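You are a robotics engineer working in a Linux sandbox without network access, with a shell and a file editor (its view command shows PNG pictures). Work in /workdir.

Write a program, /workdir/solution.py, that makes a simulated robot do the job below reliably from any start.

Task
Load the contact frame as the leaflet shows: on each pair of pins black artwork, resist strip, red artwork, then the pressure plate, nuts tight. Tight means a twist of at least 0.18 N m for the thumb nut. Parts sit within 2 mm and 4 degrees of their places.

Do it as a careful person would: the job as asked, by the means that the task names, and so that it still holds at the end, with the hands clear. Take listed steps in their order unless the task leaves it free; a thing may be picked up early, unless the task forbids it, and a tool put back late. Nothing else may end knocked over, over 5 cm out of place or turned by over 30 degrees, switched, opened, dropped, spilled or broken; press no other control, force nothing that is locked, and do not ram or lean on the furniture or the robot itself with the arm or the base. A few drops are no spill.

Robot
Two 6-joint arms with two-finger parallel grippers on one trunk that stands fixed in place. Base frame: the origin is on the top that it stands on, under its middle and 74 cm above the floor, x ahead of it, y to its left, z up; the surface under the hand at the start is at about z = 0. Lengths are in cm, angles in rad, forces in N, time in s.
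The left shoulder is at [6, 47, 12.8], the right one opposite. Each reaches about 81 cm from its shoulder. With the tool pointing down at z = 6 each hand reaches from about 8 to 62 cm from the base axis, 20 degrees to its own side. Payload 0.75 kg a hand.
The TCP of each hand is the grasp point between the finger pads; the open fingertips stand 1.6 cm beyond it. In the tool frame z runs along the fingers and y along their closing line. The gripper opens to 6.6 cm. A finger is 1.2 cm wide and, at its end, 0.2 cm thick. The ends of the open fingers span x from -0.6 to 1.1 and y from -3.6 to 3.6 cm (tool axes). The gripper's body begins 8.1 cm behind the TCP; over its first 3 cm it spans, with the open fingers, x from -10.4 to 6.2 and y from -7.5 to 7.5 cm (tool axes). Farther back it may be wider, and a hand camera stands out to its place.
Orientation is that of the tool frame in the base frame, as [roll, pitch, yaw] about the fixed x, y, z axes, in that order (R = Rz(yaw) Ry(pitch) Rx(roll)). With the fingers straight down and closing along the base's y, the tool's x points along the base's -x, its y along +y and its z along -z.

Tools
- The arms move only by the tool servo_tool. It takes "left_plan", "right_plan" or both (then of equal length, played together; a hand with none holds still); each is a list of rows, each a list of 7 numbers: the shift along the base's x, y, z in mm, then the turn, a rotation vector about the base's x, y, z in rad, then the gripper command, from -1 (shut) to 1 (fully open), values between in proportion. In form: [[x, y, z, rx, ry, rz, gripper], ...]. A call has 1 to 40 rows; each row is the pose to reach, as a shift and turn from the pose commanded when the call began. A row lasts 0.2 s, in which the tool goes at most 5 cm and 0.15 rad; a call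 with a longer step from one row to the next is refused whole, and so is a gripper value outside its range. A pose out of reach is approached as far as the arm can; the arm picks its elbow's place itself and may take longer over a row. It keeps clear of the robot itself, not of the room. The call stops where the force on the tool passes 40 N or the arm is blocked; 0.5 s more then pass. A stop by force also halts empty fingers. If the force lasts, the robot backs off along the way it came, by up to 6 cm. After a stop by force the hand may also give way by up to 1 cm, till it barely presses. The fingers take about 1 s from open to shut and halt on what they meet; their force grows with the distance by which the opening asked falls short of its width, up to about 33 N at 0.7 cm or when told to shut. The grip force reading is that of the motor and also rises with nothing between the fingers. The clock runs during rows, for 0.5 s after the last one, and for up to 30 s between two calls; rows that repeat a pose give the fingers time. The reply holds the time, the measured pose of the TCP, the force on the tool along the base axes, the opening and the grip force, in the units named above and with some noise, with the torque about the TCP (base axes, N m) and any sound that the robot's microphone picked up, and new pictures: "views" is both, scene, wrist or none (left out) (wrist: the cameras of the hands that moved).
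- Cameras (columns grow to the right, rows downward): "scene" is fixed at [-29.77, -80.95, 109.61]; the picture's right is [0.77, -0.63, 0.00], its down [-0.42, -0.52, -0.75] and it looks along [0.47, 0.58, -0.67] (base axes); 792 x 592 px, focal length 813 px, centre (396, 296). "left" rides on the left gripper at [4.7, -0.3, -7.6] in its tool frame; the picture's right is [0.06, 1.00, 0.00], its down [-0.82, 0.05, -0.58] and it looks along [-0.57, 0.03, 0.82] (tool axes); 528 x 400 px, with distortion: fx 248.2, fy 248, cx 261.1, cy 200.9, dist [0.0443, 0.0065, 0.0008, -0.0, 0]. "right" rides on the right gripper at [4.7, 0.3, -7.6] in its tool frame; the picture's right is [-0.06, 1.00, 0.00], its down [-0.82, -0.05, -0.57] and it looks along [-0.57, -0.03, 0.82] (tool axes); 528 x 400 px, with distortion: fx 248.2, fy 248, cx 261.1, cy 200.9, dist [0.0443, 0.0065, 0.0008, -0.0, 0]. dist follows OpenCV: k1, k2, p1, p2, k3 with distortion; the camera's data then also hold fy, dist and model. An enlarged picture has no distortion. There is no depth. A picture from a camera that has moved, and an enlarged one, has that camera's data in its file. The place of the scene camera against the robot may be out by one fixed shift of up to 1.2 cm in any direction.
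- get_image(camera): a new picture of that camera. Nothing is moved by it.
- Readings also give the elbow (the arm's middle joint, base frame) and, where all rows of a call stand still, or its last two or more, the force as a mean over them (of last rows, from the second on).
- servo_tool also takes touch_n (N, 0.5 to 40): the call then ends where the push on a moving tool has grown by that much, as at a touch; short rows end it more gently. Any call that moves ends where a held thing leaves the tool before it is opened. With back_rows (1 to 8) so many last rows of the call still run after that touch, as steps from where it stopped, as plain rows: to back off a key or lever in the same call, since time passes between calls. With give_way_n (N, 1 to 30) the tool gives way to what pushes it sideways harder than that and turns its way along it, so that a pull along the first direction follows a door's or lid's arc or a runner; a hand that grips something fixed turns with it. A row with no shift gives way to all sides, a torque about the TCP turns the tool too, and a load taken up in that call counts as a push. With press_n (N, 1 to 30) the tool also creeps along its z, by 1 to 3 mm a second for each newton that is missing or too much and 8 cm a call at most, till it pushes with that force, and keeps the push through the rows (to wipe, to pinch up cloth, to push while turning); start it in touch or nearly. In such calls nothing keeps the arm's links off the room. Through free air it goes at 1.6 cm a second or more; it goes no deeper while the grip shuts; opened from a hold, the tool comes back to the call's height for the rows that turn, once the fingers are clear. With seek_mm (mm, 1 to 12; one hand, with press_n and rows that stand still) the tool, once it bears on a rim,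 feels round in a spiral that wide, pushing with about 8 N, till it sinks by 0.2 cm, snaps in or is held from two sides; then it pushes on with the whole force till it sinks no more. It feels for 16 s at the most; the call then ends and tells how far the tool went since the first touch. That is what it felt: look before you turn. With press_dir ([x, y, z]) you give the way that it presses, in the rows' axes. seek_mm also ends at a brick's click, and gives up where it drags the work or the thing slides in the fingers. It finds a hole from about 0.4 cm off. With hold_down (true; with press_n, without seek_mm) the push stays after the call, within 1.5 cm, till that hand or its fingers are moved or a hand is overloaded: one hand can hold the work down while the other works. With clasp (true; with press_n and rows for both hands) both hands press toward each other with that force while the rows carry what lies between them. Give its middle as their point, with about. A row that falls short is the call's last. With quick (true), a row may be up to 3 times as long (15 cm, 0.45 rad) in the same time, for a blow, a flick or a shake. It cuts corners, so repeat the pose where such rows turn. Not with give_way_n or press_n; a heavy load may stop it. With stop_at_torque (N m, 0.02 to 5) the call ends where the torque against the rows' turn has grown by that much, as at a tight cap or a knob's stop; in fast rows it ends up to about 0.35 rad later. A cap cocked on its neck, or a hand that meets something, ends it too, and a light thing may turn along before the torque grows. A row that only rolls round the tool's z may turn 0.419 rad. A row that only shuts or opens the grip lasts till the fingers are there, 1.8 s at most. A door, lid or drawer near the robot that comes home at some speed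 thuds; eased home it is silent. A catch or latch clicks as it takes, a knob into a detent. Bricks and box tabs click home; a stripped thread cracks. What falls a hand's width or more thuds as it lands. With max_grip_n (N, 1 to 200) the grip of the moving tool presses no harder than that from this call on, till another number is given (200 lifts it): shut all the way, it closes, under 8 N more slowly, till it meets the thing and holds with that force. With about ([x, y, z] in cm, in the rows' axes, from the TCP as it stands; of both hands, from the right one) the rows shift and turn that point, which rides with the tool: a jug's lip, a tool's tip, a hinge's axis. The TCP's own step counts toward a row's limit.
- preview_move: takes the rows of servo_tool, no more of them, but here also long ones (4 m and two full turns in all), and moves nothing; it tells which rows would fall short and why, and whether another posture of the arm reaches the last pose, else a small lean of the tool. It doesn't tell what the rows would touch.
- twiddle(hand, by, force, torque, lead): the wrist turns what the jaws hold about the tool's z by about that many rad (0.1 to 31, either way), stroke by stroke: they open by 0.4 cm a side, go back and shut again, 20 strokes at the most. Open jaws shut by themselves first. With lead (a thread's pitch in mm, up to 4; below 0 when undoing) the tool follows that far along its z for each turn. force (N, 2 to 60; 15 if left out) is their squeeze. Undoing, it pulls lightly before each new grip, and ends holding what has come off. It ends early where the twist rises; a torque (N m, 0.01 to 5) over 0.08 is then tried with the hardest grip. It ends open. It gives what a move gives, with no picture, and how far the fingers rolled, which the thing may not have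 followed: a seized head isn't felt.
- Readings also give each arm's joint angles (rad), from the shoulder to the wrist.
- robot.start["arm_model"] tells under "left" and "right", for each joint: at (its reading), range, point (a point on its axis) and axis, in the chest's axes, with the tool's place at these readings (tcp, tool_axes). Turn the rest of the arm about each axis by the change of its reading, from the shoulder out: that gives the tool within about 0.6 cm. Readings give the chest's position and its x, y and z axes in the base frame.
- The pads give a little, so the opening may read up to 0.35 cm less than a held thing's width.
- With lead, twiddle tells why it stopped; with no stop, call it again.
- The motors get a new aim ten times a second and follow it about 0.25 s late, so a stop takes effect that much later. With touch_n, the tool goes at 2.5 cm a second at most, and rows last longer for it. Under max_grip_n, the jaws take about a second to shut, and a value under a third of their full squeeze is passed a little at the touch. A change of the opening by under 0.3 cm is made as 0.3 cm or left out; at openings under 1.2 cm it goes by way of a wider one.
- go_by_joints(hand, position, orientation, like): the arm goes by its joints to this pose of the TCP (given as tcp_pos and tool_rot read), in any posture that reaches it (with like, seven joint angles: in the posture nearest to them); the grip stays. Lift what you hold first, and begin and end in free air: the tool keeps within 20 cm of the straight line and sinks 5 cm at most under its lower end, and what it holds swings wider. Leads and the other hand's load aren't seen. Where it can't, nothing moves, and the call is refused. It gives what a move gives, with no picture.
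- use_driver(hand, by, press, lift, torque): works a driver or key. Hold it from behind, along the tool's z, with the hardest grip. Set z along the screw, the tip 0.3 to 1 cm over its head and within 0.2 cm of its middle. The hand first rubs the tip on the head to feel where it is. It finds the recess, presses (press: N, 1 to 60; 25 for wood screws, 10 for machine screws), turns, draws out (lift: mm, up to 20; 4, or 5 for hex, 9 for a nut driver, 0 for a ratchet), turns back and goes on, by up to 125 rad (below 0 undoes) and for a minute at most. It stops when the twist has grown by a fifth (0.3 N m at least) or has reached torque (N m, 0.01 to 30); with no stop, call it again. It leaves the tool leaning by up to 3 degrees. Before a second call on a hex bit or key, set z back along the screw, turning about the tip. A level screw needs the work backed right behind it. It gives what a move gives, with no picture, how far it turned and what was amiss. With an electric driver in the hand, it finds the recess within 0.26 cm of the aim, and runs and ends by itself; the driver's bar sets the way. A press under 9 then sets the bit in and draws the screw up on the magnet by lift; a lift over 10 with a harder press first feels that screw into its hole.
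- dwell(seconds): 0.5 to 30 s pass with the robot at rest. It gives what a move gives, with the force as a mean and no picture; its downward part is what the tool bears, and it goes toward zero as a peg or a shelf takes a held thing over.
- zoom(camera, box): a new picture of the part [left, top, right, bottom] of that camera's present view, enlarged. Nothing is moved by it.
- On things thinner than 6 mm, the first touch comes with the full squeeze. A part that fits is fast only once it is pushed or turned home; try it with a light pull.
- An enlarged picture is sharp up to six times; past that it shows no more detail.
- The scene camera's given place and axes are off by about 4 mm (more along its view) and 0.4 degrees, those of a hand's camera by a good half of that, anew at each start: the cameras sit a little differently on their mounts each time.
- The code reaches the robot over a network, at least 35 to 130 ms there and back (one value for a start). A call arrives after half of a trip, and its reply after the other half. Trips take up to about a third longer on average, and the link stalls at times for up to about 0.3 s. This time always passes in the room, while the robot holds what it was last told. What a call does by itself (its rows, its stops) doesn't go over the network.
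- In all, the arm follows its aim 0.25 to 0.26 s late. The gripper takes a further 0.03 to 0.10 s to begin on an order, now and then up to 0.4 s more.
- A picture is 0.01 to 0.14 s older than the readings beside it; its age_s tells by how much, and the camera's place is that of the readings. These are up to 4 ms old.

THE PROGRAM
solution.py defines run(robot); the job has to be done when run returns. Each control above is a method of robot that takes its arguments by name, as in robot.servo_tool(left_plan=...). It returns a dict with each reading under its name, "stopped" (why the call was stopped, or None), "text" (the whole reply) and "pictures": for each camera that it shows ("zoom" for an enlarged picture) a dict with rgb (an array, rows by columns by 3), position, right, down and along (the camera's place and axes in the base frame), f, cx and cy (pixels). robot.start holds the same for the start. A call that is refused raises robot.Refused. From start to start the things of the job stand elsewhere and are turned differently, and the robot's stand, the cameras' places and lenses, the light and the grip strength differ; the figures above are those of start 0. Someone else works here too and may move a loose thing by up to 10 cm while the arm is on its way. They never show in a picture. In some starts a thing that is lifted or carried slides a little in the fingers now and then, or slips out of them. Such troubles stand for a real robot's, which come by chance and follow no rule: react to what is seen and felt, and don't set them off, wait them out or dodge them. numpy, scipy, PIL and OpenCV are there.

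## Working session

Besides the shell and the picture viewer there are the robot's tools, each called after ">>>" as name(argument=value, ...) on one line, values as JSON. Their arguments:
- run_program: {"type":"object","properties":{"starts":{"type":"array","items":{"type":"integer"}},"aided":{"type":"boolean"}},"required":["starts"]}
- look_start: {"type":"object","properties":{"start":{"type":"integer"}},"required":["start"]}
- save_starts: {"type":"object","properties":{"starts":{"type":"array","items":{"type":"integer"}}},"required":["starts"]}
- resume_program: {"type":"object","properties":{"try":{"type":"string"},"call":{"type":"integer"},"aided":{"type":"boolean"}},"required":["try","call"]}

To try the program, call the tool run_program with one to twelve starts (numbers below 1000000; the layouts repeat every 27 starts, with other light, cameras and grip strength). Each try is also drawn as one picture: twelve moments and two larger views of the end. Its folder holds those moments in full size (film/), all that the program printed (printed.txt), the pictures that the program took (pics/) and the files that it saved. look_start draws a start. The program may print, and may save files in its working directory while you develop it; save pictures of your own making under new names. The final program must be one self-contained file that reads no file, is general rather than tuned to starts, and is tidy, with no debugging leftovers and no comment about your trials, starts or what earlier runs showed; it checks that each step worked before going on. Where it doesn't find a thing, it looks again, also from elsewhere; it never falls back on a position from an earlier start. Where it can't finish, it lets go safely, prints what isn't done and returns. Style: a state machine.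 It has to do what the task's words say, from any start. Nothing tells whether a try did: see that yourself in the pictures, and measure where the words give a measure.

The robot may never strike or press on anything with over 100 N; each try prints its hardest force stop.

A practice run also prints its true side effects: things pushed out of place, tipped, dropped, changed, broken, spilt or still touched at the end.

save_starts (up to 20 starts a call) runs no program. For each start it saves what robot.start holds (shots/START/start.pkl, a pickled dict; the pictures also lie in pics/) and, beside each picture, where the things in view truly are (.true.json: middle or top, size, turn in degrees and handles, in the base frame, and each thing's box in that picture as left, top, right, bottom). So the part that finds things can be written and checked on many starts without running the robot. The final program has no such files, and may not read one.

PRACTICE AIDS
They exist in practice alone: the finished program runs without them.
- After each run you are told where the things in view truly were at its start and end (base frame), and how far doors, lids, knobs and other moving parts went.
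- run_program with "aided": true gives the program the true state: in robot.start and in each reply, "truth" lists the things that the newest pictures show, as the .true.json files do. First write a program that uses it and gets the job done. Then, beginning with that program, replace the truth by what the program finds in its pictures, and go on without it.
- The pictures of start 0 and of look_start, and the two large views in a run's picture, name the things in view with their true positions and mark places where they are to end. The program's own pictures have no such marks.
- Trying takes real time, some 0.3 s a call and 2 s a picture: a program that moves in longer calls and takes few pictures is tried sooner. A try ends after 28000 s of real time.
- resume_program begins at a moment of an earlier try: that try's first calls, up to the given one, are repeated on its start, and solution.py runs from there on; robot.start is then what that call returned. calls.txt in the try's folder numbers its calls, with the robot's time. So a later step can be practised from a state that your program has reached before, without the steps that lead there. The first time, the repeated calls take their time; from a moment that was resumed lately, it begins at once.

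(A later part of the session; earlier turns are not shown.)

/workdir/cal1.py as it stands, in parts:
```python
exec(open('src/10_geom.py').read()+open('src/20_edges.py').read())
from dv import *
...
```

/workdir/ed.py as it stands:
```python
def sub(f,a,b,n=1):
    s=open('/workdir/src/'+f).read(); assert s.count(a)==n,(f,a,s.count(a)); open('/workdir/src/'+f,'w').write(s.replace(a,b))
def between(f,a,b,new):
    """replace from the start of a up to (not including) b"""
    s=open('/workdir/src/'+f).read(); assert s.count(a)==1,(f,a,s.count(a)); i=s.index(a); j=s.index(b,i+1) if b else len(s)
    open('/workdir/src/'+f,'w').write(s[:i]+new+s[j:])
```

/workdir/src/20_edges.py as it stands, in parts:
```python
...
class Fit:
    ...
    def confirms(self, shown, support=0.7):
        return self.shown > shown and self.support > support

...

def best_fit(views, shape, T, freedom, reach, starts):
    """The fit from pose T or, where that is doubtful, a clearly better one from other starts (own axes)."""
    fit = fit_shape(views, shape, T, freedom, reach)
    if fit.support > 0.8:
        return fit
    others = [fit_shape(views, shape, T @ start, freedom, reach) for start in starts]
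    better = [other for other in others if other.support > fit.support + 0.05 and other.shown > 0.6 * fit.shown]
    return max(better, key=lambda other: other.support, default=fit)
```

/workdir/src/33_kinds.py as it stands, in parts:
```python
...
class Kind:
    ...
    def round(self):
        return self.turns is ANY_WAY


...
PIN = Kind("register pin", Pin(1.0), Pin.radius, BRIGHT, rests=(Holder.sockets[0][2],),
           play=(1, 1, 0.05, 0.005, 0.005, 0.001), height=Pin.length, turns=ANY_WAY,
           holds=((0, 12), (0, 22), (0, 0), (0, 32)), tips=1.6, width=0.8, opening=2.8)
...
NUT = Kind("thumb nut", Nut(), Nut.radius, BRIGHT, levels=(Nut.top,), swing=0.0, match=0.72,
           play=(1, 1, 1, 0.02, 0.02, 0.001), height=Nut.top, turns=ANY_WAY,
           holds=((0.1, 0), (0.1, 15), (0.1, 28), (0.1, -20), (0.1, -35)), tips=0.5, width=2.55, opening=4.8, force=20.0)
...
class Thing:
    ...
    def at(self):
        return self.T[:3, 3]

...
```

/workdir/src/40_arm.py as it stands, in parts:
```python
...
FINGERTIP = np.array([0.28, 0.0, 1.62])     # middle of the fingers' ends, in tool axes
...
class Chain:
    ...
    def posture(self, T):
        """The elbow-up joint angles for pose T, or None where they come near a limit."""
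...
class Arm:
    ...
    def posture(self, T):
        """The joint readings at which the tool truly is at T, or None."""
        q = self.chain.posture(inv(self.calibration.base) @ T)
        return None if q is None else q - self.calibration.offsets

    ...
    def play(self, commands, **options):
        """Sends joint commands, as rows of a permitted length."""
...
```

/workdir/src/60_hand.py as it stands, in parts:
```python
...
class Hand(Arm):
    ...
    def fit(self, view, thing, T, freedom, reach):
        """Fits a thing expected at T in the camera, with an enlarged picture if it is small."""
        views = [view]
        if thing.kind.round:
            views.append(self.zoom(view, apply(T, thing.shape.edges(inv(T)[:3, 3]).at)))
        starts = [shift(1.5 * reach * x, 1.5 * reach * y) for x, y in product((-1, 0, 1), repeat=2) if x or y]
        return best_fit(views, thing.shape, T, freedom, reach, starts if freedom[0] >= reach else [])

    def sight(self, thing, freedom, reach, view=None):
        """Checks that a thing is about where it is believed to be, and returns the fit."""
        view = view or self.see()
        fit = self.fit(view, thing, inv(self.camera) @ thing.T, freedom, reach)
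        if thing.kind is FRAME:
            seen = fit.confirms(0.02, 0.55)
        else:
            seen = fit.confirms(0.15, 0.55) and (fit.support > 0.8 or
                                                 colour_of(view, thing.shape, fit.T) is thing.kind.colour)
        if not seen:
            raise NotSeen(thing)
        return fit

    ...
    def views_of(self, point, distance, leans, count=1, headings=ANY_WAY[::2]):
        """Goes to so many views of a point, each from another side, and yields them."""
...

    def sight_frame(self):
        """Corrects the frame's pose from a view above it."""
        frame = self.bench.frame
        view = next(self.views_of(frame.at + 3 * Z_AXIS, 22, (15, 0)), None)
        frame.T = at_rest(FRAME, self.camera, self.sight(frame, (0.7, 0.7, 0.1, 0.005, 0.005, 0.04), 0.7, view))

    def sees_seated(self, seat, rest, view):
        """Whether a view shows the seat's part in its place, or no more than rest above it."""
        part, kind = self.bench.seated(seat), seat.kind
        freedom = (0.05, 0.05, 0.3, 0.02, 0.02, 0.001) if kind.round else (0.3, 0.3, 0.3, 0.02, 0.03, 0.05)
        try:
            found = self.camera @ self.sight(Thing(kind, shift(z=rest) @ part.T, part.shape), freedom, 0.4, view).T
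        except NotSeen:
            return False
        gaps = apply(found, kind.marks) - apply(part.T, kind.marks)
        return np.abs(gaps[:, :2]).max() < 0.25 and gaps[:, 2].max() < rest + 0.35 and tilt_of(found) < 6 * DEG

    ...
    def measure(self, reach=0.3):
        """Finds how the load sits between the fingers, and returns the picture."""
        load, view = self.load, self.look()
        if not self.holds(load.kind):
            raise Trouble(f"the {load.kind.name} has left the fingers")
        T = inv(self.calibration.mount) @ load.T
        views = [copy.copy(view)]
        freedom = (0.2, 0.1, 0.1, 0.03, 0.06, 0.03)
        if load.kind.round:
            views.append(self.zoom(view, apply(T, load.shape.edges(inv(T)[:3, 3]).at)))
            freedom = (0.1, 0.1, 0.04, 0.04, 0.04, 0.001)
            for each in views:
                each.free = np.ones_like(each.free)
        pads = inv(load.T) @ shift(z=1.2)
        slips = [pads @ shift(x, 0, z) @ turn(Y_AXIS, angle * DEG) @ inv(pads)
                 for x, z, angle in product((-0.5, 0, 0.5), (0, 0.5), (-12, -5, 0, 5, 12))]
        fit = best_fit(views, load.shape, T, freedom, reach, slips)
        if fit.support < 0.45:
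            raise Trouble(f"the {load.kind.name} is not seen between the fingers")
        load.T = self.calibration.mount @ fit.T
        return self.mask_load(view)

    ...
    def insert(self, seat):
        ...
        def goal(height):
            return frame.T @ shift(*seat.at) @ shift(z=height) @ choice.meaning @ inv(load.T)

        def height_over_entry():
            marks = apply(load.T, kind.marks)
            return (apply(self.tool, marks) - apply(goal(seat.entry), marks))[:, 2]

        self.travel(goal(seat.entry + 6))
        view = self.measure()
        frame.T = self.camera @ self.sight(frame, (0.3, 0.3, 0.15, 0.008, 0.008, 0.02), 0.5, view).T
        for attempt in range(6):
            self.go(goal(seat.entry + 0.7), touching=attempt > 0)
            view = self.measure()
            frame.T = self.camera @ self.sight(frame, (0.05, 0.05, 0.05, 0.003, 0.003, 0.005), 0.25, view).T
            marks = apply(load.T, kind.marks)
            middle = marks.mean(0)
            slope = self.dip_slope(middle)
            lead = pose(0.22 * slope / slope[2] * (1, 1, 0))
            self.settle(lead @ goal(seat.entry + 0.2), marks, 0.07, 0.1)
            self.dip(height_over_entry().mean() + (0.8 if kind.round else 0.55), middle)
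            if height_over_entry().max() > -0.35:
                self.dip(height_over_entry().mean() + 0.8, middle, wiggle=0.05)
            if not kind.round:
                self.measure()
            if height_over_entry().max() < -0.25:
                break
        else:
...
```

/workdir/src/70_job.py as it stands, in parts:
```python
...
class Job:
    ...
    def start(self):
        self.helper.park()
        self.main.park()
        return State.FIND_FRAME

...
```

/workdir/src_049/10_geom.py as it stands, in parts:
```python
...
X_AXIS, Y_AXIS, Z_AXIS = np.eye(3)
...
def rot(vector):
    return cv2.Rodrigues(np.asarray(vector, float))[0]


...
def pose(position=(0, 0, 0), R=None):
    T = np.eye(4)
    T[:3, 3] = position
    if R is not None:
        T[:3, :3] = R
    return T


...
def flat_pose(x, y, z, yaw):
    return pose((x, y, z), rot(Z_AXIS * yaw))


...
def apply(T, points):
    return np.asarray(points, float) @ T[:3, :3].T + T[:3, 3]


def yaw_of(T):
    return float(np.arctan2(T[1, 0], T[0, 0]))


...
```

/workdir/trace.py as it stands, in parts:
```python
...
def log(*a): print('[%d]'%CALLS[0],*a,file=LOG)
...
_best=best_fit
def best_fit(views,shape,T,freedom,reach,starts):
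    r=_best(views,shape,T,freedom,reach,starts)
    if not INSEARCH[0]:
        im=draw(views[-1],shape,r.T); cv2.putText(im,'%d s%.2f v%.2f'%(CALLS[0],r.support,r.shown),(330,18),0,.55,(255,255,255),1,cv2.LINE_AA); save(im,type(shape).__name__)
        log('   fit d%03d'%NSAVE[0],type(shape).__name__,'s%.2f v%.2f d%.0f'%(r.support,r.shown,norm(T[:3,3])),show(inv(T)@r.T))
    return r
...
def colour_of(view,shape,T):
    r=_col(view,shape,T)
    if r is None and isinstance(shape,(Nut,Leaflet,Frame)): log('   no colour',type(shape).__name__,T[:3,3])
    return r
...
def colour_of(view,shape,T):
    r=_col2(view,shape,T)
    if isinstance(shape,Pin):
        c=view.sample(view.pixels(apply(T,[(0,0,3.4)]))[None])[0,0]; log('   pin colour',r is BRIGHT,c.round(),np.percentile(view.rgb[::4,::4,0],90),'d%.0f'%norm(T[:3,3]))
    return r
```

View /workdir/v/a.png

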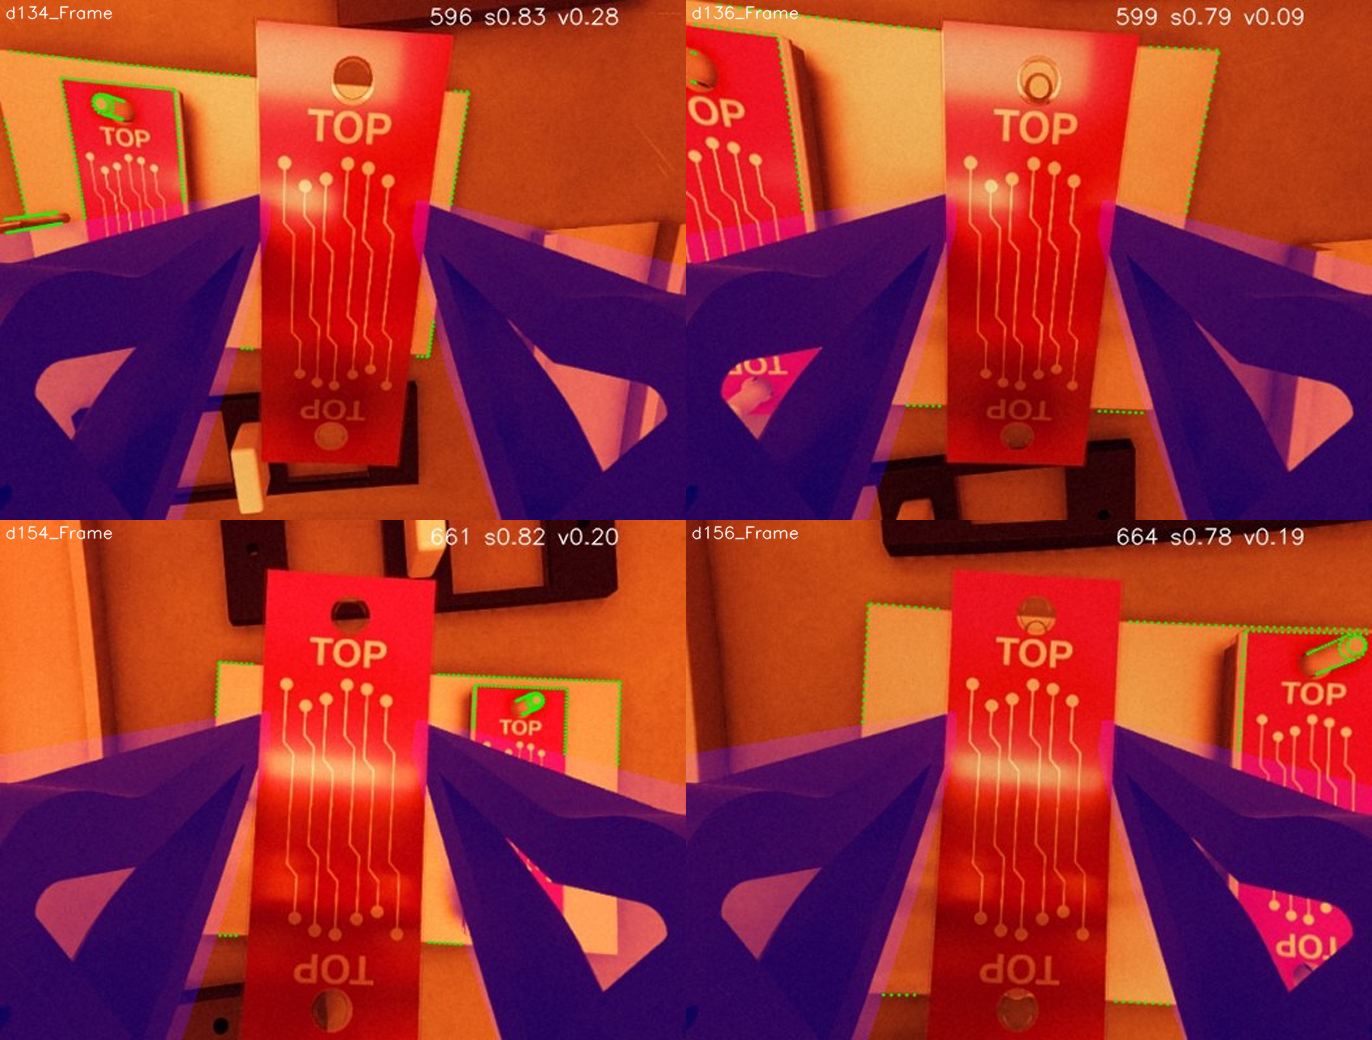

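```bash
cd /workdir; sed -n 1,40p runs/052_start33/log.txt | cut -c1-150; grep -n "Frame" runs/052_start33/log.txt | sed -n 12,70p | cut -c1-120; python3 - <<'E'
import pickle,json,glob
for s in (33,31,38,0):
    st=pickle.load(open('/workdir/shots/%d/start.pkl'%s,'rb'))
    p=st['pictures']['left']; print(s,{k:p[k] for k in p if k not in('rgb',)})
    for f in glob.glob('/workdir/shots/%d/pics/*scene.true.json'%s):
        t=json.load(open(f)); t=t if isinstance(t,list) else t.get('things',t)
        print([ (x['name'],x.get('size')) for x in t if 'frame' in x['name'] or 'red' in x['name']])
E
```

```text
[0] START t=0 left  
[2] FIND_FRAME t=2 left  
[3] CALIBRATE t=2 left  
[4]    first_allowed left n126 k0 cost0.4 tips[30.6 20.9 21.8] head-60 lean10
[7]    fit d001 Frame s0.97 v0.96 d31 [-0.  0.  0.] [ 0.01  0.01 -0.  ]
[8]    first_allowed left n125 k0 cost1.4 tips[30.4 21.7  7.5] head120 lean28
[11]    fit d002 Frame s0.97 v0.70 d18 [-0.  0.  0.] [-0. -0.  0.]
[12]    first_allowed left n124 k0 cost3.0 tips[28.9 18.2  7.2] head30 lean-25
[16]    fit d003 Frame s0.99 v0.66 d18 [-0.  0. -0.] [ 0. -0. -0.]
[17]    first_allowed left n123 k0 cost1.0 tips[33.9 19.7  7.5] head0 lean28
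[21]    fit d004 Frame s0.96 v0.76 d18 [ 0.08  0.03 -0.01] [ 0.02  0.28 -0.13]
[22]    first_allowed left n122 k0 cost3.0 tips[33.1 22.3  7.2] head-120 lean-25
[26]    fit d005 Frame s0.98 v0.70 d17 [ 0.02 -0.04  0.02] [-0.02 -0.06  0.06]
[27]    first_allowed left n121 k0 cost1.1 tips[29.5 18.5  7.5] head-150 lean28
[31]    fit d006 Frame s0.98 v0.63 d18 [-0.03 -0.05 -0.04] [-0.04  0.11  0.06]
[32]    first_allowed left n120 k0 cost3.2 tips[34.6 19.7  7.2] head-180 lean-25
[36]    fit d007 Frame s0.97 v0.74 d17 [-0.01 -0.01  0.04] [ 0.1   0.09 -0.09]
[37]    first_allowed left n119 k0 cost2.9 tips[28.5 19.7  7.2] head0 lean-25
[42]    fit d008 Frame s0.98 v0.75 d18 [0.03 0.01 0.05] [-0.03 -0.13  0.07]
[43]    first_allowed left n118 k0 cost1.1 tips[32.7 21.7  7.5] head60 lean28
[47]    fit d009 Frame s0.96 v0.68 d18 [-0.   -0.    0.03] [-0.02 -0.03 -0.04]
[48]    first_allowed left n117 k0 cost1.0 tips[30.4 17.7  7.5] head-120 lean28
[52]    fit d010 Frame s0.97 v0.70 d18 [ 0.02 -0.02 -0.01] [ 0.1   0.01 -0.1 ]
[52] SURVEY t=74 left  
[53]    first_allowed left n2 k0 cost1.4 tips[51.3 20.  21.9] head-180 lean15
[57]    things leaflet(56.1,25.1,0.00|-1)
[57]    things pin holder(18.5,32.2,0.00|-82)
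[57]    pin colour True [208.  96.  43.] 248.0 d51
[57]    pin colour True [239. 120.  58.] 248.0 d49
[57]    pin colour True [245. 133.  63.] 248.0 d48
[57]    pin colour True [240. 122.  54.] 248.0 d47
[57]    things pin holder(18.5,32.2,0.00|-82) register pin(17.6,38.1,0.40|-82) register pin(18.2,34.2,0.40|-82) register pin(18.8,30.2,0.40|-82) regis
[57]    things red artwork(51.2,-5.4,1.40|81)
[57]    things pressure plate(47.9,20.0,0.00|7)
[57]    things thumb nut(20.2,-1.4,0.00|-0)
[58]    first_allowed left n36 k0 cost0.2 tips[31.2 19.6 21.9] head-120 lean15
[61]    things thumb nut(20.1,-1.5,0.00|-0)
[62]    first_allowed left n22 k0 cost0.1 tips[14.7 19.3 21.9] head-30 lean15
[65]    things black artwork(43.3,-4.0,1.40|80)
[65]    things resist strip(35.4,-2.7,1.40|81)
72:[123]    fit d017 Frame s0.98 v0.16 d17 [ 0.03 -0.01  0.02] [ 0.07 -0.02  0.02]
95:[161]    fit d024 Frame s0.98 v0.40 d20 [-0.01  0.04 -0.04] [ 0.5   0.09 -0.  ]
97:[165]    fit d026 Frame s0.95 v0.25 d15 [-0.01  0.   -0.  ] [ 0.01 -0.08 -0.09]
115:[200]    fit d032 Frame s0.94 v0.33 d22 [ 0.04 -0.01 -0.02] [-0.37 -0.51  0.01]
117:[204]    fit d034 Frame s0.95 v0.23 d18 [ 0.01 -0.01  0.01] [ 0.03 -0.05  0.02]
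136:[238]    fit d040 Frame s0.97 v0.39 d21 [-0.03 -0.   -0.01] [-0.22  0.4  -0.01]
138:[242]    fit d042 Frame s0.98 v0.17 d16 [ 0.01  0.03 -0.  ] [ 0.02 -0.   -0.03]
156:[272]    fit d048 Frame s0.86 v0.26 d21 [-0.   -0.03 -0.01] [0.08 0.31 0.05]
158:[275]    fit d050 Frame s0.87 v0.13 d16 [-0.01 -0.    0.02] [-0.01 -0.1  -0.03]
177:[318]    fit d057 Frame s0.85 v0.17 d21 [ 0.06 -0.07 -0.04] [0.54 0.49 0.24]
179:[321]    fit d059 Frame s0.93 v0.07 d16 [ 0.05  0.08 -0.03] [-0.12  0.16  0.04]
185:[330]    fit d062 Frame s0.97 v0.06 d16 [-0.02 -0.01 -0.01] [-0.11  0.09 -0.05]
191:[338]    fit d065 Frame s0.98 v0.05 d16 [ 0.    0.03 -0.  ] [-0.05  0.05 -0.08]
197:[346]    fit d068 Frame s0.97 v0.06 d15 [-0.02  0.01  0.02] [-0.02  0.03  0.  ]
216:[377]    fit d075 Frame s0.82 v0.27 d21 [-0.07  0.03  0.  ] [-0.67 -0.25  0.05]
218:[380]    fit d077 Frame s0.89 v0.13 d16 [-0.    0.05  0.07] [ 0.05 -0.1   0.05]
224:[389]    fit d080 Frame s0.87 v0.14 d16 [ 0.   -0.02  0.  ] [-0.01 -0.11  0.02]
230:[397]    fit d083 Frame s0.87 v0.21 d16 [-0.02 -0.02 -0.01] [-0.02 -0.06  0.  ]
249:[428]    fit d090 Frame s0.86 v0.26 d21 [ 0.02 -0.13  0.02] [ 1.14 -0.47 -0.18]
251:[431]    fit d092 Frame s0.93 v0.10 d16 [-0.01 -0.04 -0.01] [-0.1   0.03 -0.21]
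256:[438]    fit d095 Frame s0.92 v0.12 d16 [0.01 0.02 0.01] [-0.01  0.02 -0.01]
261:[445]    fit d098 Frame s0.87 v0.14 d16 [-0.01 -0.02 -0.01] [-0.05 -0.01  0.01]
266:[452]    fit d101 Frame s0.87 v0.17 d16 [-0.01  0.02  0.01] [-0.03  0.   -0.03]
285:[481]    fit d108 Frame s0.87 v0.26 d21 [0.01 0.16 0.  ] [-0.9  -0.03  0.27]
287:[484]    fit d110 Frame s0.88 v0.18 d16 [-0.    0.    0.03] [0.11 0.08 0.07]
293:[492]    fit d113 Frame s0.91 v0.16 d16 [ 0.01 -0.03 -0.03] [ 0.07  0.06 -0.07]
298:[505]    fit d116 Frame s0.95 v0.14 d16 [-0.02  0.01 -0.01] [ 0.07  0.   -0.02]
346:[596]    fit d134 Frame s0.83 v0.28 d21 [ 0.04 -0.18 -0.  ] [ 0.88 -0.24 -0.13]
348:[599]    fit d136 Frame s0.79 v0.09 d16 [ 0.   -0.03  0.06] [ 0.06  0.2  -0.09]
354:[610]    fit d139 Frame s0.76 v0.11 d16 [-0.03 -0.03 -0.03] [ 0.05 -0.17 -0.26]
360:[619]    fit d142 Frame s0.80 v0.15 d16 [-0.   -0.01  0.01] [ 0.11 -0.07 -0.05]
366:[627]    fit d145 Frame s0.80 v0.16 d16 [ 0.    0.   -0.04] [ 0.09 -0.08 -0.06]
372:[636]    fit d148 Frame s0.82 v0.17 d16 [-0.02 -0.01 -0.04] [ 0.07 -0.04  0.03]
378:[646]    fit d151 Frame s0.81 v0.18 d16 [-0.01 -0.    0.02] [ 0.1  -0.01 -0.06]
387:[661]    fit d154 Frame s0.82 v0.20 d21 [ 0.06  0.08 -0.  ] [-0.93  0.28  0.65]
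389:[664]    fit d156 Frame s0.78 v0.19 d16 [ 0.01 -0.02  0.04] [-0.06 -0.06  0.07]
412:[698]    fit d164 Frame s0.84 v0.37 d23 [-0.06  0.11 -0.08] [ 0.01 -0.05 -0.31]
414:[701]    fit d166 Frame s0.73 v0.32 d17 [ 0.03 -0.01  0.09] [-0.09  0.11 -0.11]
435:[743]    fit d173 Frame s0.78 v0.30 d22 [-0.02  0.01 -0.13] [ 0.09 -0.01  0.37]
437:[747]    fit d175 Frame s0.78 v0.24 d17 [0.  0.  0.1] [-0.06 -0.04  0.  ]
490:[839]    fit d187 Frame s0.75 v0.45 d21 [-0.06  0.1   0.11] [-0.24 -0.18 -0.13]
492:[843]    fit d189 Frame s0.80 v0.15 d18 [ 0.   -0.11 -0.07] [0.15 0.03 0.06]
501:[855]    fit d191 Frame s0.76 v0.87 d25 [ 0.06  0.03 -0.04] [-0.17  0.25 -0.14]
544:[916]    fit d200 Frame s0.74 v0.91 d25 [-0.01 -0.   -0.02] [-0.11  0.17  0.2 ]
629:[1035]    fit d211 Frame s0.79 v0.90 d25 [ 0.02 -0.01  0.02] [-0.15  0.28 -0.02]
687:[1111]    fit d215 Frame s0.79 v0.91 d25 [ 0.   -0.03 -0.03] [ 0.1  -0.13  0.1 ]
703:[1141]    fit d218 Frame s0.81 v0.90 d25 [ 0.01  0.02 -0.02] [-0.04  0.13 -0.2 ]
33 {'position': array([27.47, 47.64, 33.66]), 'right': array([-0.0608,  0.9981,  0.0041]), 'down': array([0.8233, 0.0478, 0.5655]), 'along': array([ 0.5643,  0.0377, -0.8247]), 'f': 248.2, 'cx': 261.1, 'cy': 200.9, 'fy': 248.0, 'dist': array([ 0.0443,  0.0065,  0.0008, -0.    ,  0.    ]), 'model': 'radial', 'age_s': 0.093}
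[]
31 {'position': array([23.75, 33.89, 39.45]), 'right': array([-0.0592,  0.9983,  0.0053]), 'down': array([0.82  , 0.0456, 0.5705]), 'along': array([ 0.5693,  0.0381, -0.8212]), 'f': 248.2, 'cx': 261.1, 'cy': 200.9, 'fy': 248.0, 'dist': array([ 0.0443,  0.0065,  0.0008, -0.    ,  0.    ]), 'model': 'radial', 'age_s': 0.038}
[]
38 {'position': array([28.73, 43.38, 42.08]), 'right': array([-0.0595,  0.9982,  0.0036]), 'down': array([0.8222, 0.047 , 0.5674]), 'along': array([ 0.5662,  0.0367, -0.8235]), 'f': 248.2, 'cx': 261.1, 'cy': 200.9, 'fy': 248.0, 'dist': array([ 0.0443,  0.0065,  0.0008, -0.    ,  0.    ]), 'model': 'radial', 'age_s': 0.033}
[]
0 {'position': array([28.55, 38.71, 34.13]), 'right': array([-0.0583,  0.9983,  0.004 ]), 'down': array([0.8216, 0.0456, 0.5682]), 'along': array([ 0.567 ,  0.0364, -0.8229]), 'f': 248.2, 'cx': 261.1, 'cy': 200.9, 'fy': 248.0, 'dist': array([ 0.0443,  0.0065,  0.0008, -0.    ,  0.    ]), 'model': 'radial', 'age_s': 0.041}
[]
```

```bash
cd /workdir; rm -rf src_052; cp -r src src_052; cat ed.py; python3 - <<'E'
from ed import *
sub('src/20_edges.py','''def best_fit(views, shape, T, freedom, reach, starts):''','''def best_fit(views, shape, T, freedom, reach, starts, sure=0.8):''')
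sub('src/20_edges.py','''    if fit.support > 0.8:
        return fit''','''    if fit.support > sure:
        return fit''')
sub('src/60_hand.py','''        fit = best_fit(views, load.shape, T, freedom, reach, slips)''','''        fit = best_fit(views, load.shape, T, freedom, reach, slips, sure=0.58 if load.kind is PIN else 0.8)''')
sub('src/60_hand.py','''        else:
            seen = fit.confirms(0.15, 0.55) and (fit.support > 0.8 or
                                                 colour_of(view, thing.shape, fit.T) is thing.kind.colour)
''','''        else:
            seen = fit.confirms(0.15, 0.55) and (fit.support > (0.6 if thing.kind is NUT else 0.8) or
                                                 colour_of(view, thing.shape, fit.T) is thing.kind.colour)
''')
between('src/60_hand.py','''    def sight_frame(self):''','''    def sees_seated(''','''    def track_frame(self, view, play, reach):
        """Corrects the pose of the frame, which lies flat but may have slid by about play."""
        frame = self.bench.frame
        frame.T = flat_pose(*frame.at[:2], 0.0, yaw_of(frame.T))
        frame.T = self.camera @ self.sight(frame, (play, play, 0.04, 0.0015, 0.0015, play / 12), reach, view).T

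    def sight_frame(self):
        """Corrects the frame's pose from a view above it."""
        self.track_frame(next(self.views_of(self.bench.frame.at + 3 * Z_AXIS, 22, (15, 0)), None), 0.7, 0.7)

''')
sub('src/60_hand.py','''        view = self.measure()
        frame.T = self.camera @ self.sight(frame, (0.3, 0.3, 0.15, 0.008, 0.008, 0.02), 0.5, view).T
''','''        self.track_frame(self.measure(), 0.3, 0.5)
''')
sub('src/60_hand.py','''            view = self.measure()
            frame.T = self.camera @ self.sight(frame, (0.05, 0.05, 0.05, 0.003, 0.003, 0.005), 0.25, view).T
''','''            self.track_frame(self.measure(), 0.05, 0.25)
''')
sub('src/60_hand.py','''            lead = pose(0.22 * slope / slope[2] * (1, 1, 0))
''','''            aside = rot(Z_AXIS * (bearing + 2.4 * attempt)) @ X_AXIS * 0.04 * max(attempt - 1, 0)
            lead = pose(0.22 * slope / slope[2] * (1, 1, 0) + aside)
''')
sub('src/60_hand.py','''        for attempt in range(6):''','''        bearing = self.random.uniform(0, 2 * np.pi)
        for attempt in range(6):''')
E
cat >> trace.py <<'E'
_settle=Arm.settle; _go=Arm.go; INSET=[]
def settle_(s,T,*a,**k):
    INSET.append([])
    try: return _settle(s,T,*a,**k)
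    finally:
        L=INSET.pop()
        if len(L)>3 or sys.exc_info()[0]:
            for l in L: log('      go',l)
def go_(s,T,touching=False):
    _go(s,T,touching)
    if INSET: INSET[-1].append('%s dq%s lead%s q%s'%((apply(s.tool,FINGERTIP)-apply(T,FINGERTIP)).round(2),((s.q-s.posture(T))*1e3).round(1),((s.command-s.q)*1e3).round(1),s.q.round(2)))
Arm.settle=settle_; Arm.go=go_
E
head -20 devlib.py; grep -n "def sight_frame" -A5 src/60_hand.py; ./mk.sh devlib.py trace.py
```

```text
def sub(f,a,b,n=1):
    s=open('/workdir/src/'+f).read(); assert s.count(a)==n,(f,a,s.count(a)); open('/workdir/src/'+f,'w').write(s.replace(a,b))
def between(f,a,b,new):
    """replace from the start of a up to (not including) b"""
    s=open('/workdir/src/'+f).read(); assert s.count(a)==1,(f,a,s.count(a)); i=s.index(a); j=s.index(b,i+1) if b else len(s)
    open('/workdir/src/'+f,'w').write(s[:i]+new+s[j:])
# ---- development helpers (not in the final program)
import pickle, time
np.set_printoptions(suppress=True,linewidth=200,precision=2)
def draw(view,shape,T,im=None,col=(0,255,0),k=1):
    if im is None:
        im=view.rgb[:,:,::-1].copy(); im[...,0]=np.where(view.free>0,im[...,0],90)
        im=cv2.resize(im,None,fx=k,fy=k,interpolation=cv2.INTER_CUBIC)
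    e=seen_edges(shape,inv(T)[:3,3]); px,n,sh=project_edges(view,e,T)
    for u in px[sh]: cv2.circle(im,tuple(np.rint(((u+.5)*k-.5)*16).astype(int)),10,col,-1,cv2.LINE_AA,4)
    return im
NSAVE=[0]
def save(im,tag):
    NSAVE[0]+=1; cv2.imwrite(f'd{NSAVE[0]:03d}_{tag}.jpg',im,[cv2.IMWRITE_JPEG_QUALITY,88])
def show(T): return '%s %s'%(T[:3,3],rot_vector(T[:3,:3])/DEG)
def extra(r): return [l for l in r['text'].split('\n') if l and not l.startswith(('left_','right_','chest','t:','left joints allow','right joints allow','truth'))]
124:    def sight_frame(self):
125-        """Corrects the frame's pose from a view above it."""
126-        frame = self.bench.frame
127-        view = next(self.views_of(frame.at + 3 * Z_AXIS, 22, (15, 0)), None)
128-        frame.T = at_rest(FRAME, self.camera, self.sight(frame, (0.7, 0.7, 0.1, 0.005, 0.005, 0.04), 0.7, view))
129-
1965 solution.pyTraceback (most recent call last):
  File "<stdin>", line 2, in <module>
  File "/workdir/ed.py", line 2, in sub
    s=open('/workdir/src/'+f).read(); assert s.count(a)==n,(f,a,s.count(a)); open('/workdir/src/'+f,'w').write(s.replace(a,b))
      ~~~~^^^^^^^^^^^^^^^^^^^
FileNotFoundError: [Errno 2] No such file or directory: '/workdir/src/src/20_edges.py'
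```

```bash
cd /workdir; python3 - <<'E'
from ed import *
sub('20_edges.py','''def best_fit(views, shape, T, freedom, reach, starts):''','''def best_fit(views, shape, T, freedom, reach, starts, sure=0.8):''')
sub('20_edges.py','''    if fit.support > 0.8:
        return fit''','''    if fit.support > sure:
        return fit''')
H='60_hand.py'
sub(H,'''        fit = best_fit(views, load.shape, T, freedom, reach, slips)''','''        fit = best_fit(views, load.shape, T, freedom, reach, slips, sure=0.58 if load.kind is PIN else 0.8)''')
sub(H,'''        else:
            seen = fit.confirms(0.15, 0.55) and (fit.support > 0.8 or
                                                 colour_of(view, thing.shape, fit.T) is thing.kind.colour)
''','''        else:
            seen = fit.confirms(0.15, 0.55) and (fit.support > (0.6 if thing.kind is NUT else 0.8) or
                                                 colour_of(view, thing.shape, fit.T) is thing.kind.colour)
''')
between(H,'''    def sight_frame(self):''','''    def sees_seated(''','''    def track_frame(self, view, play, reach):
        """Corrects the pose of the frame, which lies flat but may have slid by about play."""
        frame = self.bench.frame
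        frame.T = flat_pose(*frame.at[:2], 0.0, yaw_of(frame.T))
        frame.T = self.camera @ self.sight(frame, (play, play, 0.04, 0.0015, 0.0015, play / 12), reach, view).T

    def sight_frame(self):
        """Corrects the frame's pose from a view above it."""
        self.track_frame(next(self.views_of(self.bench.frame.at + 3 * Z_AXIS, 22, (15, 0)), None), 0.7, 0.7)

''')
sub(H,'''        view = self.measure()
        frame.T = self.camera @ self.sight(frame, (0.3, 0.3, 0.15, 0.008, 0.008, 0.02), 0.5, view).T
''','''        self.track_frame(self.measure(), 0.3, 0.5)
''')
sub(H,'''            view = self.measure()
            frame.T = self.camera @ self.sight(frame, (0.05, 0.05, 0.05, 0.003, 0.003, 0.005), 0.25, view).T
''','''            self.track_frame(self.measure(), 0.05, 0.25)
''')
sub(H,'''            lead = pose(0.22 * slope / slope[2] * (1, 1, 0))
''','''            aside = rot(Z_AXIS * (bearing + 2.4 * attempt)) @ X_AXIS * 0.04 * max(attempt - 1, 0)
            lead = pose(0.22 * slope / slope[2] * (1, 1, 0) + aside)
''')
sub(H,'''        for attempt in range(6):''','''        bearing = self.random.uniform(0, 2 * np.pi)
        for attempt in range(6):''')
E
sed -i 's/^def best_fit(views,shape,T,freedom,reach,starts):/def best_fit(views,shape,T,freedom,reach,starts,**k):/; s/r=_best(views,shape,T,freedom,reach,starts)/r=_best(views,shape,T,freedom,reach,starts,**k)/' trace.py; sed -i 's/^import pickle, time/import pickle, time, sys/' devlib.py; ./mk.sh devlib.py trace.py
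```

```text
1969 solution.py
```

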